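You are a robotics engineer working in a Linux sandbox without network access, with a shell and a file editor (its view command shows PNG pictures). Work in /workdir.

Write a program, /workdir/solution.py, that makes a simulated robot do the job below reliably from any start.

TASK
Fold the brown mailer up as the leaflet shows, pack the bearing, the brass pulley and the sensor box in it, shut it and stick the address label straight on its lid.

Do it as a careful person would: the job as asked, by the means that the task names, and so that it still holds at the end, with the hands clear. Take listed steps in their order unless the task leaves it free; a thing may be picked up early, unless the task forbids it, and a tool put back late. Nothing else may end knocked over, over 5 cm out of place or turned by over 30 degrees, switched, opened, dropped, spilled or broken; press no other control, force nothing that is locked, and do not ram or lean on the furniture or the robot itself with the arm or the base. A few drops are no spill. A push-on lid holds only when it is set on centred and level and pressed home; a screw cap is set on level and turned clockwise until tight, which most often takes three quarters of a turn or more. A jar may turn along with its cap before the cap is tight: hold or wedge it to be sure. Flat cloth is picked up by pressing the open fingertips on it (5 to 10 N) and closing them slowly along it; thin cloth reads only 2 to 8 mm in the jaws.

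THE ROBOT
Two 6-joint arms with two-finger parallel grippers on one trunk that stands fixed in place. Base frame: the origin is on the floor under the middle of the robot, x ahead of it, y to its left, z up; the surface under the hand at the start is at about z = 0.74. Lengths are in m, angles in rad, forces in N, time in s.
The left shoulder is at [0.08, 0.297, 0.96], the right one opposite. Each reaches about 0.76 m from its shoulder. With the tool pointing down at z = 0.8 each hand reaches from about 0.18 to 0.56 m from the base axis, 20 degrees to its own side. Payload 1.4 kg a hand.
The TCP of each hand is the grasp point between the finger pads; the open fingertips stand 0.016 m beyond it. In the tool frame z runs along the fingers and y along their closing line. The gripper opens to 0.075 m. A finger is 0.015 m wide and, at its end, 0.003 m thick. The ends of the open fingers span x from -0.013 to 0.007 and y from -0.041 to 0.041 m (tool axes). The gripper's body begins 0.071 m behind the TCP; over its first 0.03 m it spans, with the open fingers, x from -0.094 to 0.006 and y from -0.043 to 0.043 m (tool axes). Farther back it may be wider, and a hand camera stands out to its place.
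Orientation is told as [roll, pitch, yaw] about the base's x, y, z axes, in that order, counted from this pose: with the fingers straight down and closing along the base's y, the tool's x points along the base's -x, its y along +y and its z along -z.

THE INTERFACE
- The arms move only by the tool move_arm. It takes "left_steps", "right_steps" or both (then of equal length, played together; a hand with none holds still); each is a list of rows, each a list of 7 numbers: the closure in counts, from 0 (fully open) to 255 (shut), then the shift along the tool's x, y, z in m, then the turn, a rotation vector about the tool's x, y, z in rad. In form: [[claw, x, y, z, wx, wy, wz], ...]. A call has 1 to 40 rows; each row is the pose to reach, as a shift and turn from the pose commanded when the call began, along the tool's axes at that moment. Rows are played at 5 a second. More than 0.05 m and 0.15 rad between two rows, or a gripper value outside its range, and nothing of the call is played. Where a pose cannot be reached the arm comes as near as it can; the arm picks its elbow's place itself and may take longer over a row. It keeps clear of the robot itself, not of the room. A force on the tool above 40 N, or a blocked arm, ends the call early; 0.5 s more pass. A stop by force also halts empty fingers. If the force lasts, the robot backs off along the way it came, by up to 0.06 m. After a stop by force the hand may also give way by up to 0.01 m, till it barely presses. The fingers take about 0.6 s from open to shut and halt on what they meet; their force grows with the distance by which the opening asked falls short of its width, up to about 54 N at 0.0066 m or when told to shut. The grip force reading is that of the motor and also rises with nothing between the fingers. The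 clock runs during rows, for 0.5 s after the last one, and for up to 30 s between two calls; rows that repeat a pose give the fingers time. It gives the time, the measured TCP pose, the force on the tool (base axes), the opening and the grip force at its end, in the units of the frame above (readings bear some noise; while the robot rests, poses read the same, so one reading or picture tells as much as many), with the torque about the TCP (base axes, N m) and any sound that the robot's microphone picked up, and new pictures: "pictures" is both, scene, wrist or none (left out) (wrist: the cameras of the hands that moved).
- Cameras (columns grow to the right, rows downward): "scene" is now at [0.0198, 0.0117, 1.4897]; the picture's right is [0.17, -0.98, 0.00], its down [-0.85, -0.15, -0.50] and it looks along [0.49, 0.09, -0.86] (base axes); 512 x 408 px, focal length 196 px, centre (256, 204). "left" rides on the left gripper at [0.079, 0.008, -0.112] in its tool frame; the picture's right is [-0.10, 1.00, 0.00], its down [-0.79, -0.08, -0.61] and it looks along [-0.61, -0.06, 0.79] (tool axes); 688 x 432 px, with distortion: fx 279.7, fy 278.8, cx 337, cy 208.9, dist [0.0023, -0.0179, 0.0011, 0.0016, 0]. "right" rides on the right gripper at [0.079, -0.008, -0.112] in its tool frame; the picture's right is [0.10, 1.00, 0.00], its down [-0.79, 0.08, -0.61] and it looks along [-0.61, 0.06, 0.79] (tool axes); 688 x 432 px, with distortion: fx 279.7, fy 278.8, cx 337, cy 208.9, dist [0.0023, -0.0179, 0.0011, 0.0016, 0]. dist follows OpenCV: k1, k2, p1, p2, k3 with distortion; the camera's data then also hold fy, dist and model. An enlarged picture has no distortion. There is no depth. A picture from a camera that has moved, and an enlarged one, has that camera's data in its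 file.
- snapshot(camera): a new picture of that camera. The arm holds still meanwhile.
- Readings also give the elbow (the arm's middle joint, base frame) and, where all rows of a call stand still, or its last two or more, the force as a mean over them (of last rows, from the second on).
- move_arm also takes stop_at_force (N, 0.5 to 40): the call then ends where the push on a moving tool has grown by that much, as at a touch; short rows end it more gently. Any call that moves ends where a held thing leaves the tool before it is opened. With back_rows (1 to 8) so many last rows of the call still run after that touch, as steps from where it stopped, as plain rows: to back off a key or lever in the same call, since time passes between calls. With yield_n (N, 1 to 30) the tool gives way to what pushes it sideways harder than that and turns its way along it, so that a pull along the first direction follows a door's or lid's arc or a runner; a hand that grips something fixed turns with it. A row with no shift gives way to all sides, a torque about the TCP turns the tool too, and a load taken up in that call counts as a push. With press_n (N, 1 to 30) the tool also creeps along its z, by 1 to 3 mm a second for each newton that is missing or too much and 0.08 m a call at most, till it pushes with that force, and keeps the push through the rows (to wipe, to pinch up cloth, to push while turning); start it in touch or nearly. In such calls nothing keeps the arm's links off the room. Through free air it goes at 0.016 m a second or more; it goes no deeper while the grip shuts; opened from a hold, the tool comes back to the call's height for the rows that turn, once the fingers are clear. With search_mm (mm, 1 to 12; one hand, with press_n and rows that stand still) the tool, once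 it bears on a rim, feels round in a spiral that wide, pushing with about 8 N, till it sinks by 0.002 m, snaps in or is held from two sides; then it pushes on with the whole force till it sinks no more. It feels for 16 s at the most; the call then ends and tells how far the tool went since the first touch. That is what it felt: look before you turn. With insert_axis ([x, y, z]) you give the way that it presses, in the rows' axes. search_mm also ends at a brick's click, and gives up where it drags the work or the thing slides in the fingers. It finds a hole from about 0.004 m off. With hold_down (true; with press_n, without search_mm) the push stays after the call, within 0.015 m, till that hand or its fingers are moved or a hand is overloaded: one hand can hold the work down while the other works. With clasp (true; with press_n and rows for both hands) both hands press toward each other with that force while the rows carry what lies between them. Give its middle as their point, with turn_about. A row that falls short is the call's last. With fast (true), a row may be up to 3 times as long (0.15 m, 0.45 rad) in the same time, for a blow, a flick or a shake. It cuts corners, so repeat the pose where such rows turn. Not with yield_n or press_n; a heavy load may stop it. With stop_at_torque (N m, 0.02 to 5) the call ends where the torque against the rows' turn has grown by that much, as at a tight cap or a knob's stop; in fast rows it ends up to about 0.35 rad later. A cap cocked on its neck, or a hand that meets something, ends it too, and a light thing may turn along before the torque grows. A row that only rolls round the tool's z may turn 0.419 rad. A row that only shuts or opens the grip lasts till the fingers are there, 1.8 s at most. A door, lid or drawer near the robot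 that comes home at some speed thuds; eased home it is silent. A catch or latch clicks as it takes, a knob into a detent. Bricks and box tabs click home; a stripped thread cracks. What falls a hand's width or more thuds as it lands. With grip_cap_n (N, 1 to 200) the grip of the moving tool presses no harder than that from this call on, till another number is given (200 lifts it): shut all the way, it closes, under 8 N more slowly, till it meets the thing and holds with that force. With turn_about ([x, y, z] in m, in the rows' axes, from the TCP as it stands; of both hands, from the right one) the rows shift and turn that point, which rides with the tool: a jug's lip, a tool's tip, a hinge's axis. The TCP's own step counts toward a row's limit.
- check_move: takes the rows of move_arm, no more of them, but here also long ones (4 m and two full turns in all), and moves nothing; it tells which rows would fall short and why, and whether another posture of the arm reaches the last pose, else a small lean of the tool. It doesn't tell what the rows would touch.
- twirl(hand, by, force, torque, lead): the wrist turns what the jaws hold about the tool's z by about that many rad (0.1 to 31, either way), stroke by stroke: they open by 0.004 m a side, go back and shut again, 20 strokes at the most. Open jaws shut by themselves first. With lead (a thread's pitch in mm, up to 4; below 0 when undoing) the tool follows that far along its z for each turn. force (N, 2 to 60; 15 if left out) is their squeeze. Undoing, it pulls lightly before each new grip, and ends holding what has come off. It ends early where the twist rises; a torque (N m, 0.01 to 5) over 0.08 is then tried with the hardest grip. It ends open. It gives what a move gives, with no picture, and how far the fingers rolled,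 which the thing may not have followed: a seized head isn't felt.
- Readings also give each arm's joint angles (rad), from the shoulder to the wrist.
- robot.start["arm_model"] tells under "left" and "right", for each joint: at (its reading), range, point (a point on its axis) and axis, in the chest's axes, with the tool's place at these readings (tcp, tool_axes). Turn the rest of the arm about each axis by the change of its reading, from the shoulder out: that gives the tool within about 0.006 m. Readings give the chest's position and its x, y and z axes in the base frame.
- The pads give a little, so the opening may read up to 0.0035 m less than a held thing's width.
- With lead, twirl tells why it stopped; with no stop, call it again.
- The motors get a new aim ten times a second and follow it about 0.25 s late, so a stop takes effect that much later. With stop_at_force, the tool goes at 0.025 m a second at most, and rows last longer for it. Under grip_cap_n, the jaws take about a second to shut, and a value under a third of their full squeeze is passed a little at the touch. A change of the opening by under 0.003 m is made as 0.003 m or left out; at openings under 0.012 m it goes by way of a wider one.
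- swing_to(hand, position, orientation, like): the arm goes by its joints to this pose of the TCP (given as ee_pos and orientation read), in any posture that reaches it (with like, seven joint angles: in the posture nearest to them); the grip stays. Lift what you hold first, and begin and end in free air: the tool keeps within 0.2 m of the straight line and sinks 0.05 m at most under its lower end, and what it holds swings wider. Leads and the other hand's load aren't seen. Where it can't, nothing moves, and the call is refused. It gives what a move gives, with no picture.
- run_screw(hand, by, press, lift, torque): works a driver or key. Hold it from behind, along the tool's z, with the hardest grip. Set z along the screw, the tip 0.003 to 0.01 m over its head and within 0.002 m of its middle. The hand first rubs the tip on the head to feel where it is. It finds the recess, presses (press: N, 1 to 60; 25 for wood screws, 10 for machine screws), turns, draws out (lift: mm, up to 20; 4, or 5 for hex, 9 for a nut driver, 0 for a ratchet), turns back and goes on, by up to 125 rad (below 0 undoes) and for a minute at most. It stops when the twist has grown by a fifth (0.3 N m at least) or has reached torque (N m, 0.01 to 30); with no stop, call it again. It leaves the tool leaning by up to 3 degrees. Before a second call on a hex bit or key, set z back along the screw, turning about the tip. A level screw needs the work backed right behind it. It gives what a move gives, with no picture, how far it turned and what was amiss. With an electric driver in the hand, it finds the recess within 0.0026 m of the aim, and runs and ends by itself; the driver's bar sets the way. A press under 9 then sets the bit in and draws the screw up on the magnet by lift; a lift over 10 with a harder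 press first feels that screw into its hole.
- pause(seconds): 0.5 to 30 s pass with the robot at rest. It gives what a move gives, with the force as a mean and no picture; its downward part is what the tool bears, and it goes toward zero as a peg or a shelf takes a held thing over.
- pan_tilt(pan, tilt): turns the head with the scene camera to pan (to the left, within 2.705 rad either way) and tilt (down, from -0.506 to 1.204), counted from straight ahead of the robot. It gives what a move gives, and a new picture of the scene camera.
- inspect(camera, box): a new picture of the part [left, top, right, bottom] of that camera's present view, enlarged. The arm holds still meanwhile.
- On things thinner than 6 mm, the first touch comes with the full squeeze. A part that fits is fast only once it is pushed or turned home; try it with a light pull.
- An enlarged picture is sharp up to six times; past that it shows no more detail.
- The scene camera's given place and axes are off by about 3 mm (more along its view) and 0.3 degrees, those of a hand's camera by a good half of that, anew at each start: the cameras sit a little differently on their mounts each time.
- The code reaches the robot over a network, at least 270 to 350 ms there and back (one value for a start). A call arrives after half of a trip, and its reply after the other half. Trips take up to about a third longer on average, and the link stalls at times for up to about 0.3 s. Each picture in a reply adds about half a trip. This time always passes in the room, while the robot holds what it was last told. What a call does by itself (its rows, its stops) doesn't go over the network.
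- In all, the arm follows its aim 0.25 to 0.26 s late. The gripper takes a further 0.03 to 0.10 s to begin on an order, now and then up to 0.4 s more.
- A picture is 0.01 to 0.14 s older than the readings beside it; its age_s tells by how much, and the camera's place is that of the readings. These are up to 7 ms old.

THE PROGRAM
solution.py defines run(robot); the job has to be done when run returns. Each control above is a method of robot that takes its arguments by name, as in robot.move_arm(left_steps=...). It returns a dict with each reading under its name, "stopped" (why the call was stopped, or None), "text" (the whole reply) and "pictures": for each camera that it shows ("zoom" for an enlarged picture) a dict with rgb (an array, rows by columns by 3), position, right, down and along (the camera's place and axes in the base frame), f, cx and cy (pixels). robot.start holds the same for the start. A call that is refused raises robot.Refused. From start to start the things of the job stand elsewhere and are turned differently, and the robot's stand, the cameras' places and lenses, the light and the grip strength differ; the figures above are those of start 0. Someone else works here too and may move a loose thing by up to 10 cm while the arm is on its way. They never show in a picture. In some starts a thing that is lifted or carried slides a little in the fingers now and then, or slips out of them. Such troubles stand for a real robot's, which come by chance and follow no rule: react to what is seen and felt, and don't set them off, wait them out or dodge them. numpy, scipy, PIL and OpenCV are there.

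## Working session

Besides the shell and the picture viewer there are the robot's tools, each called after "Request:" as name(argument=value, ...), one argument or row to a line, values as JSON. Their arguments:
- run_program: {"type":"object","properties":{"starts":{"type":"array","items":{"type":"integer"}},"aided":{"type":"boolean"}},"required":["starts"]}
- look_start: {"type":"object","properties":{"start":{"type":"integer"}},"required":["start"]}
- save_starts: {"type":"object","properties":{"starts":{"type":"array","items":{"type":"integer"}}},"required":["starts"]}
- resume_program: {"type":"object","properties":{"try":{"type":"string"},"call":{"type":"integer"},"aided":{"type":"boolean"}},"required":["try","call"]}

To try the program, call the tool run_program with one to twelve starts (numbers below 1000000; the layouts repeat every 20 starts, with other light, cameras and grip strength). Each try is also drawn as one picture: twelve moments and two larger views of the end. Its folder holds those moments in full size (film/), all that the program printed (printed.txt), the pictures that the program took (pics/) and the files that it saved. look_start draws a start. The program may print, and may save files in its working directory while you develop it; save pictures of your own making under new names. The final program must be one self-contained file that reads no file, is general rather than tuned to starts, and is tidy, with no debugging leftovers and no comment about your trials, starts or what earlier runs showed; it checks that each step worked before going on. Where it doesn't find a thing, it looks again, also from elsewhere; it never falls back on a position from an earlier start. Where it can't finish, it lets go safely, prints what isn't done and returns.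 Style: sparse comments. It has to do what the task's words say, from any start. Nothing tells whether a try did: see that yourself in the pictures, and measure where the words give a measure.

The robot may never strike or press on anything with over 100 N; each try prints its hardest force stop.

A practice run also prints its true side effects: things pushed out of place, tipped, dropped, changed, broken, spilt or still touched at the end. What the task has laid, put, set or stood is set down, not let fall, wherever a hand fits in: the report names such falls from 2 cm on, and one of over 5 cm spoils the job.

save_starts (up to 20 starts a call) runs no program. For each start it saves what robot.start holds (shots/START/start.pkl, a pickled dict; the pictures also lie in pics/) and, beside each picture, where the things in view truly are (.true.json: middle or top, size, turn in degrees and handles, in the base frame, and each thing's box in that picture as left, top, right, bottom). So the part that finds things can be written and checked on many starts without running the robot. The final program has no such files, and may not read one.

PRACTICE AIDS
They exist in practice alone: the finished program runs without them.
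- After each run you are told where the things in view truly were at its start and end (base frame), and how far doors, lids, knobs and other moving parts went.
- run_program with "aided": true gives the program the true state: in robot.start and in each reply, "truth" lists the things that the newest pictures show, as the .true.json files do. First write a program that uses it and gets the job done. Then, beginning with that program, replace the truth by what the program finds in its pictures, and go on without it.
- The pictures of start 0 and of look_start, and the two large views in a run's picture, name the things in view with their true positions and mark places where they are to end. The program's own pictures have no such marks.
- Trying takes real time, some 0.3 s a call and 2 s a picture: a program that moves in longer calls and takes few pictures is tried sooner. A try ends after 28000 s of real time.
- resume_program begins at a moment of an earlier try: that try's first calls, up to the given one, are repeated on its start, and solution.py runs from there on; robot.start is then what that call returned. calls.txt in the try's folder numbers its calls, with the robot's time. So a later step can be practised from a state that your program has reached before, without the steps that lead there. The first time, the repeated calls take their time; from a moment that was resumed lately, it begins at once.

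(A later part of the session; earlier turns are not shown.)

```bash
cd /workdir; ./lg 095_start149 | head -60; echo ------; ./lg 095_start169 | head -120 | cut -c1-200
```

```text
## 095_start149
 4 look (272 -195 -70) seen 0.75 err(3 -4 0.2) | 
 6 look (272 -195 -70) seen 0.76 err(3 -4 0.2) | 
 8 bearing 0.93 (405 36) err(4 -4) tilt 0 
 8 pulley 0.86 (380 167) err(4 -3) tilt 0 
 8 sensor box 0.83 (237 253) err(4 -3 0) tilt 0 
 8 label 0.91 (447 -446) err(4 -6 0) tilt 0 
== survey: call 9 sim 22 real 77
 14 look (272 -195 -70) seen 0.76 err(3 -4 0.2) | 
cal [3, 3] [-1.1 3. -4.7 6. 1.6 0.1] [ 0.8 -2.1 2.1 -2.1 -0.8 0.1] [ 4.5 -3.3 0.4]
== cal: call 15 sim 44 real 124
places {'walls': '310 -10 -82', 'right': '405 30 -90', 'left': '405 -10 -90', 'lid': '410 15 -90'} space 2 18 18 pivot 331 -4 leaflet 580 -96 -82 edges 190 508
== plan: call 15 sim 44 real 143
 18 pulley 0.82 (385 171) err(9 1) tilt 0 space 53 grip [ 0. 15. 0. 0.08]
 22 [71] shut: l(305 234 5) e(-1 1 -1) g41 F(1 -1 2)
 24 [74] lifted: l(305 233 42) e(0 0 1) g41 F(-2 3 -4)
 25 [82] parked [0.44 0.36] True: l(464 349 44) e(0 0 3) g41 F(-1 -1 -1)
 29 bearing 0.95 (407 39) err(6 -1) tilt 0 space 75 grip [ 0. 15. 0. 0.08]
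 33 [100] shut: l(174 207 4) e(0 -1 -2) g46 F(0 0 1)
 35 [102] lifted: l(174 207 41) e(0 -1 -1) g46 F(0 1 -5)
 36 [115] parked [0.32 0.36] True: l(505 236 44) e(0 0 2) g46 F(1 1 -2)
 39 look (272 -195 -70) seen 0.76 err(3 -4 0.2) | 
 42 bearing 1.04 (323 348) err(4 -3) tilt 0 
 42 pulley 0.92 (442 347) err(5 -2) tilt 0 
 42 sensor box 0.93 (237 253) err(4 -3 0) tilt 0 
== clear: call 43 sim 127 real 279
 43 [127] cage 24 turn -12 of -12 [(array([-138, 58]), (0, 0)), (array([138, -58]), (0, -8))]:
 47 [139] landed: l(153 71 -1) e(1 -1 -1) g0 F(-3 1 5) r(153 -71 4) e(1 1 3) g0 F(0 0 10)
 48 [141] seated: l(141 60 -1) e(3 2 0) g0 F(4 1 3) r(141 -62 4) e(3 -4 0) g0 F(2 -2 3)
 49 [144] slid: l(270 187 0) e(-14 2 0) g0 F(-1 0 4) r(-30 3 5) e(9 -10 3) g0 F(4 -5 6)
 50 [146] trimmed: l(278 190 0) e(-17 7 1) g0 F(-3 1 4) r(-36 8 6) e(9 -14 3) g0 F(4 -4 5)
 53 look (312 -19 -84) seen 0.89 err(3 -4 -0.0) | 
 53 [152] space -0:
== blank: call 54 sim 155 real 319
 59 look (312 -19 -84) seen 0.88 err(3 -4 -0.0) | 
 59 [169] space -0:
cal [6, 6] [-1.8 2.9 -4.1 5.8 1.5 0.7] [ 1. -1.2 1.1 -2. -0.9 0.4] [ 1.9 -7.2 0.1]
== cal2: call 60 sim 178 real 364
 62 look (312 -19 -84) seen 0.84 err(3 -4 -0.0) front=1 right front ear=-1 | 
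 62 [183] space -0:
 64 [194] edge: r(97 -69 9) e(-1 0 -2) g70 F(6 -1 -1) l(45 -29 0) e(9 -5 -6) g0 F(-1 1 22)
 66 [203] ear pinched: r(95 -88 15) e(-1 -1 -1) g3 F(0 0 0) l(45 -29 0) e(9 -5 -6) g0 F(0 0 21)
 67 [206] lifted: r(93 -43 39) e(-4 14 -1) g3 F(3 -6 -4) l(46 -25 2) e(10 -1 -5) g0 F(1 2 22)
 70 look (321 -13 -80) seen 0.61 err(4 -4 -0.3) front=20 right front ear=27 | bw=2.3 fw=24 rfe=25
 71 [219] pushed: r(71 -35 38) e(-1 8 3) g35 F(0 -3 -2) l(43 -29 0) e(9 2 -6) g0 F(1 2 20)
 72 [221] gripped: r(72 -48 34) e(0 9 2) g3 F(1 -2 7) l(43 -28 0) e(10 3 -6) g0 F(1 2 21)
 74 [227] bent: r(69 -27 32) e(-3 1 12) g3 F(0 -2 11)
 75 [231] released: r(72 -57 79) e(0 -1 -3) g30 F(-1 2 -3)
 77 look (320 -13 -81) seen 0.83 err(3 -4 0.1) front=68 right front ear=32 | 
== front: call 78 sim 236 real 503
 80 [246] edge: r(79 171 16) e(-9 -1 -2) g70 F(8 -5 0) l(60 142 -3) e(5 -8 -9) g0 F(0 0 20)
 82 [256] wing pinched: r(90 165 23) e(-3 1 2) g3 F(2 -1 1) l(60 142 -3) e(5 -8 -9) g0 F(-1 0 18)
!! 31 of 33 ["left : row 33 (row 33: the arm would meet the robot's body; short by 0.004 m and 0.017 rad)"]
 85 [273] moved: r(93 123 84) e(1 -3 -2) g3 F(0 -1 1) l(138 -7 -2) e(6 -2 -7) g0 F(-2 -1 18)
 86 [278] wall 136: r(107 -16 79) e(9 4 -5) g3 F(3 1 4) l(137 -8 -2) e(5 -3 -7) g0 F(-1 0 19)
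 88 [286] wall down: r(105 -27 69) e(7 4 2) g3 F(7 -7 11) l(51 9 22) e(6 -3 0) g0 F(2 8 26)
 91 [296] released: r(133 25 139) e(0 -1 -6) g30 F(-1 1 -2) l(168 -23 104) e(3 -3 -7) g0 F(-1 2 0)
 95 look (336 5 -95) seen 0.76 err(3 -4 0.1) back=84 lid=1 right wing=0 | rbe=-11
== back: call 96 sim 304 real 647
 99 look (398 24 -91) seen 0.57 err(3 -4 -0.2) back=80 lid=4 | bw=82 fw=88 lbe=-11
------
## 095_start169
 4 look (271 -189 -70) seen 0.76 err(2 2 -0.1) | 
 6 look (271 -189 -70) seen 0.76 err(2 2 -0.1) | 
 8 bearing 0.83 (405 42) err(4 2) tilt 0 
 8 pulley 0.87 (381 173) err(5 3) tilt 0 
 8 sensor box 0.84 (237 260) err(4 4 -1) tilt 0 
 8 label 0.90 (445 -441) err(2 -1 0) tilt 0 
== survey: call 9 sim 20 real 52
 14 look (271 -189 -70) seen 0.76 err(2 2 -0.1) | 
cal [3, 3] [-1.3 2.9 -3.8 5.4 1.3 0.3] [ 1.2 -2.2 2.7 -2.5 -0.8 0.6] [5.6 1.8 0.2]
== cal: call 15 sim 41 real 106
places {'walls': '350 30 -90', 'right': '405 30 -90', 'left': '405 -10 -90', 'lid': '410 15 -90'} space 18 18 18 pivot 391 30 leaflet 696 -120 -82 edges 192 516
== plan: call 15 sim 41 real 107
 17 pulley 0.69 (383 177) err(7 7) tilt 0 space 53 grip [ 0. 15. 0. 0.08]
 21 [57] shut: l(307 230 5) e(1 0 0) g41 F(0 0 1)
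 23 [59] lifted: l(308 230 41) e(1 -1 -1) g41 F(0 0 -3)
 24 [68] parked [0.44 0.36] True: l(461 346 44) e(1 1 2) g41 F(1 -2 -2)
 28 bearing 0.90 (406 46) err(5 6) tilt 0 space 78 grip [ 0. 15. 0. 0.08]
 33 [87] shut: l(177 207 3) e(2 0 -3) g46 F(-1 0 1)
 35 [89] lifted: l(177 207 41) e(1 0 -1) g46 F(2 0 -2)
 36 [102] parked [0.32 0.36] True: l(500 235 44) e(0 2 2) g46 F(0 1 -2)
 39 look (271 -189 -70) seen 0.76 err(2 2 -0.1) | 
 48 bearing 0.64 (328 351) err(5 4) tilt 0 
 48 pulley 1.02 (446 349) err(6 4) tilt 0 
 48 sensor box 0.93 (237 260) err(4 4 -1) tilt 0 
== clear: call 49 sim 117 real 267
 49 [118] cage 24 turn -20 of -20 [(array([-138, 58]), (0, 0)), (array([138, -58]), (-40, -8))]:
 52 [128] landed: l(153 72 -3) e(0 0 -3) g0 F(0 0 4) r(153 -70 3) e(1 2 2) g0 F(1 -1 8)
 53 [130] seated: l(142 62 -3) e(4 4 0) g0 F(3 2 4) r(137 -58 3) e(-1 0 0) g0 F(2 -2 3)
 54 [135] slid: l(286 245 -3) e(-4 -5 -2) g0 F(0 0 4) r(-62 38 5) e(7 -9 4) g0 F(5 -5 3)
 55 [136] trimmed: l(292 251 -4) e(-1 -3 -2) g0 F(1 -2 4) r(-68 44 6) e(7 -11 4) g0 F(2 -1 4)
 58 look (343 20 -92) seen 0.91 err(3 3 -0.4) | 
 58 [143] space 19:
== blank: call 59 sim 145 real 315
 64 look (343 19 -92) seen 0.91 err(3 2 -0.4) | 
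 64 [159] space 19:
cal [6, 6] [-1.4 2.8 -4.1 5.9 1.3 0.4] [ 1.1 -1.2 1.7 -2.4 -0.9 0.6] [ 3.7 -0.7 -0.5]
== cal2: call 65 sim 169 real 355
 67 look (343 19 -92) seen 0.89 err(3 2 -0.4) front=-0 right front ear=-0 | 
 67 [174] space 19:
 69 [184] edge: r(96 -69 10) e(-2 0 1) g70 F(8 -1 -1) l(40 -28 0) e(4 -4 -6) g0 F(0 2 21)
 71 [194] ear pinched: r(96 -89 14) e(0 -1 0) g2 F(1 0 0) l(40 -28 0) e(4 -4 -6) g0 F(0 1 20)
 72 [197] lifted: r(94 -45 40) e(-3 12 1) g3 F(5 -6 -8) l(42 -24 2) e(6 0 -4) g0 F(1 2 22)
 75 look (352 24 -87) seen 0.58 err(4 3 -0.2) front=20 right front ear=25 | bw=2.3 fw=24 rfe=25
 76 [210] pushed: r(70 -36 38) e(-2 8 4) g34 F(-1 -4 -3) l(40 -28 0) e(6 3 -6) g0 F(0 2 21)
 77 [212] gripped: r(72 -51 33) e(0 6 2) g3 F(2 -1 6) l(40 -27 0) e(6 3 -6) g0 F(0 2 20)
 79 [218] bent: r(69 -23 30) e(-3 4 11) g3 F(-1 -2 8)
 80 [222] released: r(71 -57 79) e(-1 -1 -2) g30 F(0 1 -2)
 82 look (351 23 -89) seen 0.76 err(4 2 -0.4) front=66 right front ear=9 | rfe=-2.3
== front: call 83 sim 228 real 489
 85 [237] edge: r(77 170 18) e(-10 -1 2) g71 F(6 0 -2) l(59 141 -4) e(4 -9 -10) g0 F(0 1 18)
 87 [247] wing pinched: r(92 166 24) e(-1 2 5) g2 F(1 1 2) l(59 142 -4) e(4 -8 -10) g0 F(-1 1 18)
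 90 [264] moved: r(94 124 86) e(2 -2 2) g2 F(1 -1 1) l(135 -8 -3) e(3 -3 -8) g0 F(0 1 21)
 91 [269] wall 136: r(110 -16 82) e(12 5 0) g3 F(5 -5 12) l(135 -8 -3) e(3 -3 -8) g0 F(0 0 21)
 93 [278] wall down: r(103 -24 73) e(5 7 9) g2 F(8 -8 12) l(47 6 25) e(2 -6 3) g0 F(1 6 20)
 96 [287] released: r(132 28 141) e(-1 2 -1) g30 F(0 0 -2) l(166 -24 109) e(1 -4 -3) g0 F(0 1 1)
 98 look (366 45 -98) seen 0.81 err(3 2 -0.1) back=84 lid=1 right wing=2 | rfe=-2.2 rlw=2.8
== back: call 99 sim 293 real 636
102 look (398 32 -90) seen 0.54 err(3 2 0.0) back=75 lid=21 | bw=82 fw=88 lbe=-10 rfe=-2.1
== take: call 103 sim 304 real 662
105 [310] ear over: r(87 20 25) e(1 3 1) g0 F(1 -1 1)
106 [311] ear free: r(144 25 71) e(0 0 -2) g0 F(-1 1 -1)
108 [318] ear over: r(52 -44 21) e(0 -10 1) g0 F(1 5 0)
109 [321] ear free: r(138 -17 68) e(-1 2 0) g0 F(-1 2 -1)
111 [326] ear over: r(47 52 40) e(-5 15 15) g0 F(1 -1 0)
112 [328] ear free: r(137 26 75) e(-1 4 0) g0 F(-2 2 -2)
114 look (398 31 -90) seen 0.63 err(3 1 -0.6) back=63 lid=3 right wing=4 | bw=64 fw=88 lbe=-10 rfe=87
116 [342] ear down: r(85 24 35) e(0 0 2) g2 F(0 0 14)
117 [344] let go: r(84 -1 84) e(-1 2 0) g30 F(-2 3 -1)
119 look (398 31 -90) seen 0.62 err(3 1 -0.5) back=77 lid=1 right wing=2 | bw=76 fw=88 lbe=-10 rfe=87 rlw=2.7
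== ears1: call 120 sim 351 real 787
122 [359] edge: r(161 -28 13) e(-5 -1 0) g70 F(2 2 -2) l(60 -52 23) e(5 -7 -6) g3 F(1 -2 17)
123 [363] top bent: r(69 -27 44) e(-4 0 2) g70 F(2 -1 1)
125 look (399 32 -90) seen 0.52 err(4 2 -0.2) right top=62 | bw=76 fw=88 lbe=-10 rlw=2.7 rwt=65
128 [374] side ajar: r(82 -23 78) e(-11 1 7) g73 F(3 0 0)
129 [378] side up: r(59 -25 66) e(-2 -1 0) g73 F(6 -2 1)
131 [384] stroke 0: r(83 -17 23) e(-2 3 1) g14 F(1 -3 3)
132 [387] stroke 1: r(89 -19 21) e(-6 1 -1) g17 F(-1 4 14)
!! stopped in row 7 (right hand): the held thing left the tool; the commanded pose is now the 6 of 8 []
134 [391] stroke 2: r(87 -26 9) e(2 -6 -13) g9 F(-2 1 0)
135 [395] stroke 3: r(90 -28 17) e(-2 -8 -5) g12 F(6 -3 10)
136 [397] stroke 4: r(88 -29 8) e(3 -9 -14) g9 F(0 -3 -2)
137 [402] stroke 5: r(80 -29 34) e(0 -8 -8) g26 F(-3 3 0) CLICK
142 look (397 31 -91) seen 0.67 err(3 2 -0.5) right outer=87 back=89 lid=-0 | bw=88 fw=89 lbe=-9 rlw=2.6 rwt=89
== side1: call 143 sim 413 real 956
145 look (397 29 -90) seen 0.61 err(3 0 -0.5) back=87 lid=2 | rfe=89 riw=90 rlw=2.6 row=89 rwt=89
148 look (405 -4 -90) seen 0.40 err(3 1 -0.6) back=84 lid=8 | bw=88 fw=89 lid=2.0 rbe=89 rfe=89 riw=91 rlw=2.6 row=90 rwt=90
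== swap: call 149 sim 430 real 990
151 [436] ear over: l(89 15 17) e(4 -2 -5) g0 F(2 0 0)
152 [438] ear free: l(145 20 65) e(1 -5 -7) g0 F(0 4 -4)
154 [445] ear over: l(55 -45 13) e(4 -11 -5) g0 F(0 2 2)
155 [447] ear free: l(141 -24 60) e(2 -5 -7) g0 F(-1 1 -2)
157 [453] ear over: l(51 45 30) e(0 8 7) g0 F(2 -2 0)
158 [455] ear free: l(139 19 69) e(1 -3 -5) g0 F(-1 3 -2)
161 look (403 -5 -89) seen 0.41 err(3 2 -0.4) back=47 lid=-6 left wing=0 | bw=89 fw=89 rbe=89 rfe=89 riw=91 rlw=2.6 row=90 rwt=90
== ears2: call 162 sim 463 real 1068
164 [472] edge: l(162 -28 13) e(-4 -1 -1) g71 F(5 0 -1) r(90 -20 28) e(-1 0 1) g9 F(-1 1 15)
165 [475] top bent: l(70 -26 45) e(-3 1 1) g70 F(2 1 2)
167 look (404 -8 -89) seen 0.43 err(3 0 -0.4) left top=59 | bw=89 fw=89 rbe=90 rfe=90 riw=91 rlw=2.6 row=90 rwt=90
170 [487] side ajar: l(79 -25 78) e(-14 -1 5) g73 F(1 0 -3)
171 [491] side up: l(57 -24 69) e(-3 0 1) g73 F(4 -1 2)
173 [497] stroke 0: l(75 -22 21) e(-10 -2 -2) g22 F(-1 -1 1)
174 [499] stroke 1: l(75 -27 18) e(-16 -7 -5) g23 F(1 0 11)
175 [502] stroke 2: l(75 -22 19) e(-10 -2 -4) g21 F(-3 1 3)
176 [504] stroke 3: l(83 -27 16) e(-6 -7 -7) g10 F(0 2 9)
177 [506] stroke 4: l(81 -22 17) e(-4 -2 -5) g9 F(-3 0 3) CLICK
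181 look (404 -13 -90) seen 0.57 err(3 1 -0.1) left outer=88 back=89 lid=-1 | bw=89 fw=89 lwt=81 rbe=90 rfe=90 riw=90 rlw=2.5 row=90 rwt=91
== side2: call 182 sim 516 real 1202
187 look (408 11 -90) seen 0.87 err(3 1 -0.6) back=89 lid=0 left outer=88 right outer=87 | lbe=89 lfe=89 liw=98 low=90 lwt=81 rfe=89 rlw=2.5 row=89 rwt=90
== set: call 188 sim 531 real 1235
191 bearing 0.53 (338 361) err(15 14) tilt 0 space 13 grip [345. 42. 0. 0.08]
196 [546] shut: l(347 -68 7) e(-1 -2 -1) g43 F(0 0 0)
198 [549] lifted: l(348 -65 43) e(0 0 -1) g43 F(1 -1 -2)
199 [551] beside: l(213 -6 45) e(-2 0 1) g43 F(1 -1 0)
200 look (408 11 -90) seen 0.89 err(3 1 -0.6) lid=0 | bw=89 fw=89 lbe=89 liw=98 low=90 lwt=81 riw=89
202 [557] over: l(-16 12 76) e(0 0 0) g43 F(2 -1 0)
206 [563] there: l(-36 32 23) e(-1 -1 1) g43 F(0 -1 -1)
207 [565] down: l(-36 33 10) e(-1 0 4) g43 F(1 0 0)
210 look (412 7 -88) seen 0.87 err(3 1 -0.3) lid=-2 | 
211 bearing 0.69 (427 -28) err(3 2) tilt 0 at [36. 14.]
```

```bash
cd /workdir; cat src/c_fold.py
```

```text
# ---------------------------------------------------------------- folding

def polar(angle):
    return np.array([np.cos(angle * DEG), np.sin(angle * DEG)])


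def span(a, b, step):
    return np.linspace(a, b, int(np.ceil(abs(b - a) / step)) + 1)


def blend(t, keys):
    return np.array([np.interp(t, list(keys), column) for column in zip(*keys.values())])


class Folder:
    """Folds the mailer. Places are in mm: toward the hand's own side, toward the lid, and up."""

    def __init__(self, arms, box):
        self.arms, self.box = arms, box
        self.rise = {h: 0.0 for h in HANDS}

    def axes(self, h):
        return self.box.R * [-SIDE[h], 1, 1]

    def place(self, h, at, R, gap, push, finger):
        """The aim that puts the middle of the fingertips, or the tip toward `finger`, at this place."""
        M = self.axes(h)
        lever = np.zeros(3) if finger is None else R[:, 1] * np.sign(R[:, 1] @ M @ finger) * gap * MM / 2
        p = self.box.centre + M @ at * MM + Z * self.rise[h]
        return Aim(p - lever, R, gap * MM, M @ push, np.cross(lever, M @ push))

    def aim(self, h, at, pose, gap=0, push=(0, 0, 0), finger=None):
        """pose: the camera's turn from the front to the hand's own side, then the leans to that side and the front."""
        yaw, out, front = np.array(pose) * DEG
        lean = self.axes(h) @ [np.tan(out), 1e-9 - np.tan(front), 0]
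        R = tool(self.box.yaw + np.pi / 2 - SIDE[h] * yaw, lean, np.arctan(np.linalg.norm(lean)))
        corner = max(4 * R[2, 0], -6 * R[2, 0]) + 2.5 * abs(R[2, 1])
        return self.place(h, at + corner * Z, R, gap, push, finger)

    def slanted(self, h, at, up, edge, push=(0, 0, 0), gap=0, finger=None):
        """Fingers that slant along `up`, their pads along `edge` and the camera away from it."""
        M, up = self.axes(h), unit(up)
        x = M @ unit((up @ edge) * up - edge)
        return self.place(h, at, np.column_stack([x, np.cross(x, M @ up), -M @ up]), gap, push, finger)

    def touched(self, h, sunk=3):
        """Takes the height at which the fingertip bears as the true one."""
        a = self.arms.aim[h]
        self.rise[h] += np.clip(self.arms.pose(h)[0][2] - a.p[2] - sunk * MM - 0.1 * MM * a.push[2], -8 * MM, 8 * MM)

    def hold(self, h, u, v, pose, force=18):
        a = self.aim(h, (u, v, 2.6), pose)
        return [a.but(Z * z * MM) for z in (70, 22, 11, 7, 3.5, 0)] + [a.but(push=-Z * f) for f in (1, 2, 4, force)]

    def land(self, h, at, pose, gap=0, finger=None):
        a = self.aim(h, (*at, 0), pose, gap, finger=finger)
        return ([a.but(Z * z * MM) for z in (70, 22, 11, 7, 3.5, 0, -3)]
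                + [self.aim(h, (*at, -3), pose, gap, (0, 0, -f), finger) for f in (1, 2, 4)])

    def clear(self, h, by=0.07):
        a = self.arms.aim[h].but(push=0 * Z, twist=0 * Z)
        return [a, a.but(Z * by)]

    def pry(self, h, hinge, length, pose, thrust, lift, angle):
        """Presses a pad on the edge of a flat panel and turns the panel up by friction."""
        A = self.arms
        hinge = np.array([*hinge, 0.0])

        def at(t, out=0.0, push=(0, 0), spin=(0, 0)):
            c, s = polar(t)
            radial, across = s * Z + c * X, c * Z - s * X
            f = -push[0] * X - push[1] * Z - spin[0] * radial + spin[1] * across
            return self.aim(h, hinge + (length + out) * radial, pose, 70, f, X)

        def turning(angles):
            return [at(t, spin=(thrust * (1 - t / 300), lift * min(1, 0.15 + t / 12))) for t in angles]

        first = 390 / length
        for attempt in range(5):
            if attempt:
                A.go({h: [at(12), at(12, 11)] + self.land(h, (hinge + (length + 11) * X)[:2], pose, 70, X)[2:]})
            self.touched(h)
            way = [at(0, s, (f, 5)) for s, f in ((10, 1), (10, 2), (8, 3), (4, 3.5), (0, 3.5), (0, 4.5))]
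            way += [at(0, 0, (f, 5)) for f in span(5.5, max(5.5, thrust), 2)]
            way += [at(0, 0, (thrust, down)) for down in (3, 1, 0)]
            A.go({h: way + turning(first * np.array([0.12, 0.37, 0.62, 1]))})
            self.note('edge', h, OTHER[h])
            if (at(0).p - A.pose(h)[0]) @ self.axes(h) @ X < 0.022:
                break
        return turning(span(1.6 * first, angle, 0.9 * first)), [at(angle - 8, spin=(thrust / 3, lift / 3)), at(angle - 15, 2), at(angle - 15, 14)]

    def pinch(self, h, grip, wide, force):
        """Comes from the side to a panel that has been turned up a little, and shuts the jaws on it."""
        side, under = self.axes(h) @ X, grip.R[:, 1] * SIDE[h]
        way = [grip.but(side * u * MM + Z * z * MM - under * 0.008, gap=wide * MM + 0.016)
               for u, z in ((36, 30), (36, 8), (34, 0), (22, 0), (10, 0))]
        self.arms.go({h: way + [grip.but(gap=wide * MM)] + [grip] * 5}, grip_cap_n=force)
        if self.arms.gap(h) > CARD / 2:
            return True
        self.arms.go({h: way[::-1]}, grip_cap_n=200)
        return False

    def on_ear(self, h, wall, push=0.0):
        """The aim for jaws that hold a front ear, with the front wall at this angle."""
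        c, s = polar(wall)
        t, n = np.array([0, -c, s]), np.array([0, s, c])
        up = unit([0.64 - 0.12 * s, 0.2, 0.75])
        w = unit(up - (up @ t) * t)
        return self.slanted(h, (85, -51.5, 1.3) + 36 * t + 17 * w, up, -t, push * (n - 0.5 * X))

    def front_wall(self, h, flat=True):
        """Turns up an ear, if it is still flat, and lifts the front wall by it."""
        A, o = self.arms, OTHER[h]
        pose = (-5, 4, 0)
        A.go({h: [self.aside(h)] + (self.land(h, (144, -72), pose, 70, X) if flat else []), o: self.hold(o, 36, -24, (58, 34, -4), 21)})
        if flat:
            up, off = self.pry(h, (85, -72), 48.3, pose, 6, 3, 48)
            A.go({h: up + up[-1:] + off})
        if not self.pinch(h, self.on_ear(h, 0), 24, 18):
            return
        self.note('ear pinched', h, o, look=(85, -70))
        way = [self.on_ear(h, t, min(7.5, t / 3)) for t in span(6, 64, 7)]
        A.go({h: way + way[-1:]})
        self.note('lifted', h, o, look=(85, -70))
        free = self.on_ear(h, 28).but(gap=0.024)
        A.go({h: [self.on_ear(h, 44, 2), self.on_ear(h, 28), free, free, free.but(-free.R[:, 2] * 0.04)]}, grip_cap_n=200)

    def on_wall(self, h, wall, gap=0, push=(0, 0), depth=24, u=72, least=72):
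        """The aim for jaws astride the end of the front wall, the outer pad on its top edge."""
        t, n = np.array([0, *polar(180 - wall)]), np.array([0, *polar(90 - wall)])
        hand = np.array([0, *polar(180 - max(wall, least))])
        slant = np.interp(wall, (40, 76), (32, 41)) * DEG
        p = (u, -51.5, 1.3) + 54 * t - depth * hand - 1.3 * n * (gap > 0)
        return self.slanted(h, np.maximum(p, (0, -200, 6)), np.cos(slant) * hand + np.sin(slant) * X, -X, (0, *push), gap, -Y)

    def front_over(self, h):
        """Gets behind the front wall, pushes it up, then grips it and bends it over."""
        A, o = self.arms, OTHER[h]
        if not A.aim[o].push.any():
            A.go({o: self.hold(o, 36, -24, (58, 34, -4), 21)})
        start = self.on_wall(h, 15, 70, least=82).but(-self.axes(h) @ Y * 0.010)
        way = [self.aim(h, (115, -75, 80), (45, 28, -2), 70), start.but(Z * 0.055), start.but(Z * 0.015), start]
        way += [self.on_wall(h, 18, 70, (2, -0.5)), self.on_wall(h, 20, 70, (5, 1))]
        for t in span(26, 76, 8):
            thrust, across = np.interp(t, (35, 70), (4.5, 0)), np.interp(t, (20, 34, 76), (1.5, 4.5, 5.5))
            push = across * polar(90 - t) - thrust * polar(180 - t)
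            way.append(self.on_wall(h, t, np.interp(t, (30, 76), (70, 34)), push, np.interp(t, (35, 76), (20, 24))))
        A.go({h: way + way[-1:]})
        self.note('pushed', h, o, look=(0, -51))
        A.go({h: [self.on_wall(h, 76, 20, (4, 0)), self.on_wall(h, 78, 0, (2, -1))] + [self.on_wall(h, 80, 0, (0, -3))] * 4})
        self.note('gripped', h, o, look=(0, -51))
        A.go({o: self.clear(o, 0.03) + [self.aside(o)]})
        way = [self.on_wall(h, t, 0, (0, -5)).but(twist=-0.3 * self.box.u) for t in span(86, 144, 8)]
        A.go({h: way + way[-1:]})
        self.note('bent', h, look=(0, -51))
        free = self.on_wall(h, 82).but(gap=0.03)
        way = [self.on_wall(h, t, 0, (0, -3)) for t in span(130, 82, 12)]
        A.go({h: way + [free, free, free.but(Z * 0.05)]})
        self.note('released', h, look=(0, -51))

    def on_wing(self, h, wall, push=(0, 0)):
        """The aim for jaws that hold a wing, with the back wall and the lid at this angle."""
        t = np.array([0, *polar(min(wall * 1.04, 141))])
        up = unit([0.66, -0.28, 0.7])
        p = np.array([77, *((51.5, 1.3) + 53 * polar(wall))]) + 58 * t + 30 * unit(up - (up @ t) * t) - 8 * up
        return self.slanted(h, p, up, t, (0, *push))

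    def press_wall(self, h, wall, force=0.0, above=0.0):
        """The aim for a fingertip on the outside of the back wall, bent far over."""
        v, z = (51.5, 1.3) + 43 * polar(wall) + 1.3 * polar(wall - 90)
        return self.aim(h, (45, v, z + above), (90, 28, -15), 0, (0, *(force * polar(max(wall, 154) + 90))))

    def crease_back(self, h):
        """Presses the back wall down so far that it springs back nearly upright; this hand follows with the wing."""
        A, o = self.arms, OTHER[h]
        beside = self.aim(o, (145, 15, 65), (30, 32, -8))
        A.go({o: self.clear(o, 0.02) + [beside, self.press_wall(o, 131, 0, 35), self.press_wall(o, 131, 0, 5)]})
        way = [(132, 1), (135, 3), (138, 5), (143, 7), (148, 9), (152, 11), (155, 13), (157, 15)] + [(158, 16.5)] * 3
        A.go({h: [self.on_wing(h, t, (0, -2)) for t, _ in way], o: [self.press_wall(o, t, f) for t, f in way]})
        self.note('wall down', h, o, look=(0, 51))
        A.go({h: [self.on_wing(h, t, (0, -2.5)) for t in (150, 143, 136, 136, 136)],
              o: [self.press_wall(o, 150, 6), self.press_wall(o, 143, 2), self.press_wall(o, 133), self.press_wall(o, 133, 0, 35), beside]})
        A.go({o: [self.aside(o)]})

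    def back_wall(self, h, flat=True):
        """Turns up a wing of the lid, if it is still flat, and by it bends the back wall over; False if the jaws miss it."""
        A, o = self.arms, OTHER[h]
        pose = (-10, 6, 18)
        A.go({h: self.land(h, (133, 166), pose, 70, X)[:10 if flat else 1], o: self.clear(o, 0.04) + self.hold(o, 55, 150, (35, 24, 24))})
        if flat:
            up, off = self.pry(h, (77, 166), 45, pose, 6.5, 3.5, 55)
            A.go({h: up + up[-1:] + off})
        if not self.pinch(h, self.on_wing(h, 0), 28, 14):
            return False
        self.note('wing pinched', h, o)
        A.go({o: self.clear(o, 0.05) + self.hold(o, 40, 5, (80, 21, 3), 21)})
        way = [self.on_wing(h, t, min(3.5, t / 6) * polar(90 + t)) for t in span(6, 74, 10)]
        A.go({h: way + [self.on_wing(h, t) for t in (62, 50, 38)]})
        A.go({o: self.clear(o, 0.06) + self.hold(o, 132, -5, (-15, 32, -6), 22)})
        self.note('moved', h, o)
        way = [self.on_wing(h, t, t / 32 * polar(np.interp(t, (0, 105, 136), (90, 195, 265)))).but(-Z * 0.004 * (t < 110))
               for t in span(50, 136, 10)]
        A.go({h: way + way[-1:]})
        self.note('wall 136', h, o, look=(0, 51))
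        self.crease_back(h)
        way = [self.on_wing(h, t, (0, (90 - t) / 15)) for t in span(126, 90, 12)]
        free = way[-1].but(gap=0.03)
        A.go({h: way + [free, free, free.but(-free.R[:, 2] * 0.05)]}, grip_cap_n=200)
        self.note('released', h, o, look=(0, 51))
        return True

    def steady(self, h, box=None, depth=26, u=56):
        """Grips the front wall, slides the mailer to a new place and presses it down there; False if the jaws miss it."""
        def at(wall, gap=0, down=0):
            return self.on_wall(h, wall, gap, (0, -down), depth, u)
        A, wide = self.arms, at(73).but(gap=0.05)
        A.go({h: [self.aside(h), wide.but(Z * 0.055), wide, at(77).but(gap=0.03)] + [at(82)] * 4})
        if A.gap(h) < CARD / 2:
            return False
        self.box = box or self.box
        A.go({h: [at(84)] * 2 + [at(86, 0, 4), at(88, 0, 16)]}, step=0.02)
        return A.gap(h) > CARD / 2

    def aside(self, h):
        return self.aim(h, (165, -20, 110), (30, 15, 8))

    def sweep(self, h, end, poses, back):
        """Sweeps an ear of the back (end 1) or front (end -1) wall through the angles that the poses are given for."""
        A, first, last = self.arms, min(poses), max(poses)

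        def at(t, r=36, push=0.0):
            u, v = (85, 56 if end > 0 else 53) + r * polar(-t) + 4 * polar(90 - t)
            f = push * polar(-90 - t)
            return self.aim(h, (u, v * end, 19 if end > 0 else 14), blend(t, poses), 0, (f[0], f[1] * end, 0))

        side, start = self.axes(h) @ X, at(first, 42)
        A.go({h: [start.but(side * 0.04 + Z * 0.06), start.but(side * 0.03 + Z * 0.01), start]})
        way = [at(t, 38, max(0, t / 110, (t - 110) / 16)) for t in span(first + 20, last, 15)]
        A.go({h: way + way[-1:]})
        self.note('ear over', h, look=(85, 0))
        way = [at(t) for t in span(last - 20, back, 20)]
        A.go({h: way + [way[-1].but(side * 0.04 + Z * 0.05)]})
        self.note('ear free', h, look=(85, 0))

    def ears(self, h):
        """Folds both ears of a side in; the back one takes two strokes, as the hand has to get round the wing."""
        self.sweep(h, 1, {-30: (5, 55, 24), 30: (0, 55, 30), 95: (-10, 58, 28)}, 65)
        self.sweep(h, -1, {-30: (55, 28, 18), 0: (55, 28, 18), 75: (75, 32, 10), 156: (82, 45, -5)}, 75)
        self.sweep(h, 1, {20: (90, 47, 43), 60: (90, 44, 34), 120: (90, 41, 26), 156: (90, 41, 30)}, 75)

    def upright(self, h):
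        """Pulls the back wall upright by its ear."""
        def at(wall, gap=0, push=0, u=85):
            v, z = (51.5, 1.3) + 30 * polar(wall) + 25 * polar(wall + 90)
            return self.aim(h, (u, v, z - 3), (0, 0, 0.6 * wall - 8), gap, (0, -push / 4, -push)).but(twist=self.box.u * push / 35)
        A = self.arms
        wide = at(72, 50, u=88)
        A.go({h: [wide.but(Z * 0.06 - self.box.v * 0.02), wide.but(Z * 0.02), wide, at(72, 20)] + [at(72)] * 4}, grip_cap_n=200)
        A.go({h: [at(77, 0, 3), at(83, 0, 6), at(89, 0, 9)] + [at(94, 0, 11)] * 3})
        self.note('ear down', h, look=(85, 0))
        free = at(90, 30)
        A.go({h: [at(90, 0, 3), at(90)] + [free] * 3 + [free.but(Z * 0.05 - self.box.v * 0.03)]})
        self.note('let go', h, look=(85, 0))

    def let_go(self, h, gap=0.03, by=0.07):
        a = self.arms.aim[h].but(push=0 * Z, twist=0 * Z)
        self.arms.go({h: [a] + [a.but(gap=gap)] * 3 + [a.but(-a.R[:, 2] * by, gap=gap), self.aside(h)]}, grip_cap_n=200)

    def side_top(self, h, thrust=5.5, lower=0, ajar=0):
        """Turns up the inner wall of a side and bends it well over; on a high arc the outer of its two creases gives."""
        A, v, pose = self.arms, -30, (-6, 6, 20)

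        def at(u, z, out=6, inward=0.0, down=0.0):
            return self.aim(h, (u, v, max(z, 2)), (-6, out, 20), 70, (-inward, 0, -down), X)

        if ajar > 6:
            lower, angles = 7 + lower, span(ajar, 77, 11)
            arc = [(142, 1.3 - lower) + 58.5 * polar(t) for t in angles]
            way = [at(*arc[0] + shift) for shift in ((18, 65), (18, 15), (16, 0), (6, 0))]
            way += [at(*p, 5 + t / 13, min(2.5 + (t - ajar) / 4, np.interp(t, (45, 77), (thrust, 3.5)))) for t, p in zip(angles, arc)]
        else:
            A.go({h: self.land(h, (212, v), pose, 70, X)})
            way = self.pry(h, (125, v), 75.5, pose, thrust, 2, 24)[0]
            way += [at(187, 40 - 0.4 * lower, 8, thrust), at(180, 48 - 0.7 * lower, 10, 0.9 * thrust), at(171, 54 - lower, 11, 4), at(159, 57 - lower, 11, 3)]
        way += [at(145, 55 - min(lower, 8), 10, 2.4), at(128, 48 - min(lower, 8) / 3, 8, 2), at(114, 42, 6, 1.8, 0.5)]
        A.go({h: way + [at(108, 36, 6, 1.8, 2)] * 2})
        self.note('top bent', h, look=(120, 0))
        A.go({h: [at(118, 52), at(140, 70), at(165, 85), self.aside(h).but(gap=OPEN)]})

    def side_wall(self, h):
        """Lifts the outer wall by its edge till it stays ajar, then gets under it; gives whether it has come upright."""
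        A = self.arms

        def at(u, z, push=(0, 0)):
            return self.aim(h, (u, -20, z), (0, 42, 22), 75, (push[0], 0, push[1]), X)

        def arc(t, radius, thrust=0.0):
            across = np.interp(t, (0, 20, 35, 90), (0.5, 3, 4.3, 4)) * (1 if thrust else min(1, t / 50))
            return at(*(88.3, 1.3) + radius * polar(t) + 2 * polar(t - 90), across * polar(t + 90) - thrust * polar(t))

        A.go({h: [at(185, 50), at(168, 20), at(160, 8), at(156, 4)]})
        A.settle(h, tries=1)
        way = [at(u, 3, (-f, 0)) for u, f in ((149, 0.5), (143, 2), (142, 4.5))]
        way += [arc(t, 54, np.interp(t, (25, 55), (4.5, 2.5))) for t in (5, 9, 14, 22, 31, 40, 48, 55, 55)]
        A.go({h: way})
        self.note('side ajar', h, look=(120, 0))
        way = [at(128, 38), at(140, 28), at(154, 22), at(154, 9), at(146, 6), at(136, 6)]
        for _ in range(3):
            way += [arc(t, np.interp(t, (12, 40, 90), (41, 38, 38))) for t in span(12, 92, 10)]
            A.go({h: way + way[-1:]})
            self.note('side up', h, look=(85, 0))
            if ((A.pose(h)[0] - way[-1].p) @ self.axes(h) < (0.014, 0.03, 0.0115)).all():
                return True
            way = [at(106, 46), at(128, 38), at(144, 24), at(140, 10)]
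        return False

    def side_down(self, h):
        """Squeezes the inner wall down over the ears, then rolls and drags it lower till its tab clicks into the slot."""
        A = self.arms

        def at(z, out, gap, inward, down):
            return self.aim(h, (90, -20, z), (0, out, 22), gap, (-inward, 0, -down), X)

        def rolled(roll, down, grip):
            return self.on_side(h, 0, down, 20, -roll).but(twist=SIDE[h] * self.box.v * min(1, roll / 8) * grip / 30)

        def there_and_back(most, grip):
            return ((grip, [rolled(roll, 7 + roll / 3, grip) for roll in (0, *span(0, most, 5), most, most)]),
                    (12, [rolled(roll, 5, 10) for roll in (*span(most, 0, 6), 0, 0)]))

        def strokes():
            for ridge in (0, 26, 30, 30):
                if ridge:
                    yield 200, [at(22, 8, 20, 1, 1), at(27, 22, 26, 3, 1), at(32, 40, 27, 3, 1)] + [
                        at(31, 40, 24, 2, down) for down in (3, 8, ridge, ridge, 8, 2)]
                    yield 200, [at(33, 38, 28, 3, 1), at(37, 27, 36, 3.5, 1)] + squeeze[2:]
                yield from there_and_back(20 if h == 'right' else 11, 20)
                yield from there_and_back(14 if h == 'right' else 9, 54)

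        squeeze = [at(39, 34, 44, 4, 1), at(37, 27, 42, 3.5, 1), at(33, 20, 40, 3, 1.5), at(26, 10, 38, 2, 3), at(20, 2, 36, 1, 3)]
        squeeze += [at(20, 0, gap, 1, 2) for gap in (28, 20, 14)] + [rolled(0, 2, 0)] * 7
        A.clicked = False
        way = [at(43, 46, 75, 4, 0), at(42, 43, 63, 4, 0.5)] if A.aim[h].push.any() else [at(z, 25, 56, -2, 0) for z in (85, 45)]
        A.go({h: way + [at(40, 40, 54, 4, 0.5)] + squeeze[:5]}, grip_cap_n=200)
        A.go({h: squeeze[5:]}, grip_cap_n=14)
        self.note('stroke 0', h, look=(85, 0))
        for k, (grip, way) in enumerate(strokes()):
            off = (A.pose(h)[0] - self.on_side(h, z=20).p) @ self.axes(h)
            if A.clicked or k % 6 == 0 and not (2 * CARD < A.gap(h) < 0.03 and (abs(off) < (0.02, 0.03, 0.02)).all()):
                break
            A.go({h: way}, grip_cap_n=grip)
            self.note('stroke %d' % (k + 1), h, look=(85, 0))
        A.go({h: [self.on_side(h, 0, 4, 20)] * 2}, grip_cap_n=20)
        A.go({h: [self.on_side(h, 44, 0, 20)] * 3 + [self.on_side(h, 44, z=75)]}, grip_cap_n=200)
        return A.clicked

    def on_side(self, h, gap=0, down=0, z=26, out=0):
        return self.aim(h, (85 - out / 2, -20, z), (0, out, 22), gap, (0, 0, -down))

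    def hold_side(self, h, box=None):
        """Grips a finished side wall, slides the mailer to a new place and presses it down there."""
        over = [] if self.arms.aim[h].push.any() else [self.on_side(h, 30, z=70)]
        self.arms.go({h: over + [self.on_side(h, 30)] + [self.on_side(h)] * 5}, grip_cap_n=200)
        self.box = box or self.box
        way = [self.on_side(h, 0, f).but(twist=SIDE[h] * self.box.v * f / 30) for f in (0, 0, 4, 12)]
        self.arms.go({h: way}, step=0.02)

    def by_wing(self, h, u, v, gap, push=(0, 0, 0), z=110):
        """The aim for jaws that come from the side, astride the upright lid; the left ones pass under the tuck flap."""
        up, edge = ((0.83, 0.03, 0.56), -Z) if h == 'left' else ((0.76, -0.03, 0.65), Z)
        return self.slanted(h, (u, 53 + v, z), up, edge, push, gap)

    def hold_lid(self, h):
        way = [self.aside(h), self.by_wing(h, 150, 0, 44, z=150), self.by_wing(h, 125, 0, 44), self.by_wing(h, 56, 0, 44)]
        self.arms.go({h: way + [self.by_wing(h, 56, 0, 0)] * 6 + [self.by_wing(h, 56, 0, 0, (0, 0, -7))]}, grip_cap_n=200)

    def wing(self, h):
        """Sweeps a wing forward with one finger till it is inside the jaws."""
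        path = (145, 22, 0, 0), (111, 20, 0, 0), (110, 0, 0.5, 1), (107, -18, 1, 2), (96, -30, 1.5, 1.5), (78, -33, 2, 0), (64, -31, 2, -0.5), (52, -27, 2, 0)
        self.arms.go({h: [self.by_wing(h, 145, 0, 54, z=125)] + [self.by_wing(h, u, v + 27, 54, (-inward, -forward, 0)) for u, v, inward, forward in path]})
        self.note('wing over', h, OTHER[h], look=(85, 50))

    def first_wing(self, h):
        """Squeezes the wing so far that it springs back square."""
        A = self.arms
        self.wing(h)
        A.go({h: [self.by_wing(h, 51, -7, 17, (-1, 0, 0))] * 5}, grip_cap_n=200)
        A.go({h: [self.by_wing(h, u, -7, gap) for u, gap in ((62, 17), (75, 17), (100, 20), (135, 20))] + [self.aside(h)]})
        self.note('wing free', h, OTHER[h], look=(85, 50))

    def last_wing(self, h):
        """Folds the second wing while the other hand holds the tuck flap, then holds the lid through it."""
        A, o = self.arms, OTHER[h]
        way = [self.aside(o).but(Z * 0.09)] + [self.on_lid(o, 89, along, 0, gap) for along, gap in ((165, 36), (112, 36))]
        A.go({o: way + [self.on_lid(o, 89, 112)] * 5 + [self.on_lid(o, 89, 112, push=(-8, 0))]})
        self.note('flap pinched', h, o, look=(0, 50))
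        for _ in range(3):
            A.go({h: [self.by_wing(h, 56, 0, gap) for gap in (0, 30, 44, 44)]})
            self.wing(h)
            A.go({h: [self.by_wing(h, 51, -7, 17, (-1, 0, 0))] * 2 + [self.by_wing(h, 52, -1.3, 0)] * 4 + [self.by_wing(h, 52, -1.3, 0, (0, 0, -7))]})
            self.note('wing squeezed', h, o, look=(85, 50))
            if A.gap(h) > 1.4 * CARD:
                break
        else:
            raise Failed('a wing of the lid does not fold')
        A.go({o: [self.on_lid(o, 89, along, 0, gap) for along, gap in ((112, 0), (112, 30), (112, 30), (165, 30))]})

    def on_lid(self, h, lid, along, over=0.0, gap=0, push=(0, 0), lean=None, finger=None):
        """The aim for jaws at the lid's far edge; `lid` is its slope, `along` and `over` count from its hinge."""
        t, n = np.array([0, *polar(180 - lid)]), np.array([0, *polar(90 - lid)])
        hand = t if lean is None else np.array([0, *polar(90 + lean)])
        return self.slanted(h, (-10, 52.3, 54.5) + along * t + over * n, hand + 0.85 * X, -X, push[0] * t + push[1] * n, gap, finger)

    def flap(self, h):
        """Pushes the tuck flap over with one finger while the other hand holds the lid, then squeezes it against the lid."""
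        A, o = self.arms, OTHER[h]
        held, rest, bias = A.aim[o], None, 0.0

        def at(angle, radius, force=0.0, toward=0.0, gap=54):
            up, front = radius * polar(angle)
            return self.on_lid(h, 89, 100 + up, 3 - front - give, gap, force * polar(-90 - toward), finger=-Y)

        def push(way):
            A.go({h: way, o: [held.but(push=held.push - self.box.v * f, twist=self.box.u * f * 0.06) for f in (a.push @ self.box.v for a in way)]})
            tip = (A.pose(h)[0] - self.on_lid(h, 89, 100, 3, 54, finger=-Y).p) / MM
            return np.array([tip[2], -tip @ self.box.v - 0.3 * np.linalg.norm(way[-1].push)])

        for attempt in range(5):
            give, r = bias, 35.0
            start = self.on_lid(h, 89, 138, 20, 54, finger=-Y)
            A.go({h: [start.but(Z * 0.032), start], o: [held] * 2})
            A.settle(h)
            if attempt:
                tip = push([at(a, r, 1.5, a) for a in (0, 15, 30, 40, 40)])
                t, force = np.arctan2(tip[1] - bias, tip[0]) / DEG, 4.5
            else:
                tip = push([at(a, 38, f, a) for a, f in ((0, 2), (4, 4), (8, 5), (8, 5))])
                t, force, rest, bias = 10.0, 7.0, A.pose(o)[0], np.clip(tip[1] - 6.5, -8, 12)
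                give, r = bias, 38.0
            for _ in range(20):
                tip = push([at(min(t + lead, 112), r, force, min(t + 18, 100)) for lead in (6, 12, 12)])
                give = bias + np.clip(2 * (rest - A.pose(o)[0]) @ self.box.v / MM, -6, 10)
                tip[1] -= give
                was, t, reach = t, np.arctan2(tip[1], tip[0]) / DEG, np.linalg.norm(tip)
                self.note('flap %.0f r %.0f give %.0f force %.1f' % (t, reach, give, force), h, o, look=(0, 50))
                r, force = np.clip(reach + 2, 36, 40), min(force + np.clip((was + 12 - t) / 8, -1.5, 0.8), 14)
                if t > 95 or not 18 < reach < 43:
                    break
            if t > 95 and reach < 43:
                way = [self.on_lid(h, 89, along, 1.5 - give / 2, gap, (-share * force, 0), finger=Y) for along, gap, share in
                       ((89, 44, 0.85), (88, 38, 0.8), (85, 33, 0.7), (82, 29, 0.5), (82, 26, 0.3), (82, 26, 0.15), (82, 26, 0.1))]
                A.go({h: way, o: [held]}, grip_cap_n=200)
                self.note('flap held', h, o, look=(0, 50))
                if (A.pose(h)[0] - way[-1].p) @ self.box.v < 0.009 and A.gap(h) < 0.03:
                    return
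            way = [at(a, 60, gap=74) for a in span(np.clip(t, 40, 100), 20, 20)]
            A.go({h: way[:1] + way, o: [held]})
        raise Failed('the tuck flap does not fold')

    def shut(self, h):
        """Squeezes the tuck flap, lowers the lid by it and lets the flap spring out behind the front wall."""
        A = self.arms
        o = OTHER[h]
        A.go({o: [self.by_wing(o, u, -5, gap) for u, gap in ((52, 0), (52, 14), (52, 14), (75, 16), (100, 20), (135, 20))] + [self.aside(o)]})
        self.note('flap squeezed', h, look=(0, 50))
        way = [self.on_lid(h, t, 82, 1.5, 26, finger=Y).but(push=-Z * 4, twist=self.box.u * 0.15) for t in span(84, 37, 10)]
        A.go({h: way + way[-1:]})
        self.note('lowered', h, look=(0, 0))
        A.go({h: [self.on_lid(h, t, 81, 1.3, gap, (0, -3), lean, Y) for t, lean, gap in
                  ((31, 55, 26), (26, 55, 26), (22, 53, 26), (18, 50, 27), (18, 50, 27))]})
        self.note('entered', h, look=(0, 0))
        A.go({h: [self.on_lid(h, t, 80, 1.3, gap, (0, -3.5), lean, Y) for t, lean, gap in ((17, 35, 33), (15, 15, 46), (13, 8, 56))]})
        self.note('unrolled', h, look=(0, 0))
        A.go({h: [self.on_lid(h, t, 80, 1.3, 56, (0, -f), 8, Y) for t, f in ((10, 5), (4, 7), (0, 9), (-1, 10), (-1, 10))]})
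        self.note('home', h, look=(0, 0))
        way = [self.on_lid(h, 0, 80, 1.3, 56, (0, -f), 8, Y) for f in (6, 3, 1.5, 0)]
        A.go({h: way + [way[-1].but(Z * z * MM) for z in (3, 6, 10, 15, 22, 32, 50, 100)]})
        self.note('off', h, look=(0, 0))

    def press_lid(self, h):
        a = self.aim(h, (0, -36, 51), (90, 25, 5))
        way = [a.but(Z * z * MM) for z in (70, 45, 35, 28, 22, 16, 11, 7, 3.5, 0)] + [a.but(push=-Z * f) for f in (2, 4, 7, 7, 3, 1.5, 0)]
        self.arms.go({h: way + [a.but(Z * z * MM) for z in (3, 6, 10, 15, 20, 30, 40, 70)]})

    def shove(self, box):
        """Pushes the mailer on to a new place with a fingertip of each hand on its front wall."""
        def way(h, places):
            return [self.aim(h, (60, v, z), (90, 22, 8)) for v, z in places]
        ways = {h: [self.aside(h)] + way(h, ((-76, 90), (-74, 32), (-58, 30))) for h in HANDS}
        self.box = box
        self.arms.go({h: ways[h] + way(h, ((-57, 30), (-57, 30), (-72, 32), (-75, 90))) + [self.aside(h)] for h in HANDS}, step=0.02)
```

```bash
cd /workdir; ls runs/095_start150 runs/095_start150/pics runs/095_start149; cat runs/095_start150/calls.txt | head -40
```

```text
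runs/095_start149:
calls.txt
film
film.png
log.txt
pics
printed.txt
solution.py
state_back.pkl
state_blank.pkl
state_cal.pkl
state_cal2.pkl
state_clear.pkl
state_ears1.pkl
state_ears2.pkl
state_front.pkl
state_plan.pkl
state_side1.pkl
state_survey.pkl
state_swap.pkl
state_take.pkl

runs/095_start150:
calls.txt
film
film.png
log.txt
pics
printed.txt
solution.py

runs/095_start150/pics:
000_left.json
000_left.png
000_right.json
000_right.png
000_scene.json
000_scene.png
002_scene.json
002_scene.png
003_zoom.json
003_zoom.png
004_zoom.json
004_zoom.png
005_zoom.json
005_zoom.png
006_zoom.json
006_zoom.png
007_zoom.json
007_zoom.png
009_zoom.json
009_zoom.png
011_zoom.json
011_zoom.png
012_zoom.json
012_zoom.png
013_zoom.json
013_zoom.png
014_zoom.json
014_zoom.png
017_zoom.json
017_zoom.png
018_zoom.json
018_zoom.png
020_zoom.json
020_zoom.png
021_zoom.json
021_zoom.png
022_zoom.json
022_zoom.png
023_zoom.json
023_zoom.png
030_scene.json
030_scene.png
1 4.6 s move_arm
2 6.0 s pan_tilt
3 6.5 s inspect
4 8.8 s inspect
5 10.1 s inspect
6 10.6 s inspect
7 11.9 s inspect
8 17.7 s inspect
9 20.9 s inspect
10 21.4 s inspect
11 22.0 s inspect
12 22.5 s inspect
13 25.2 s move_arm
14 25.6 s inspect
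15 32.0 s inspect
16 34.9 s inspect
17 35.4 s inspect
18 36.0 s inspect
19 36.5 s inspect
20 39.3 s move_arm
21 41.5 s move_arm
22 43.9 s move_arm
23 46.4 s move_arm
24 49.4 s pan_tilt
```

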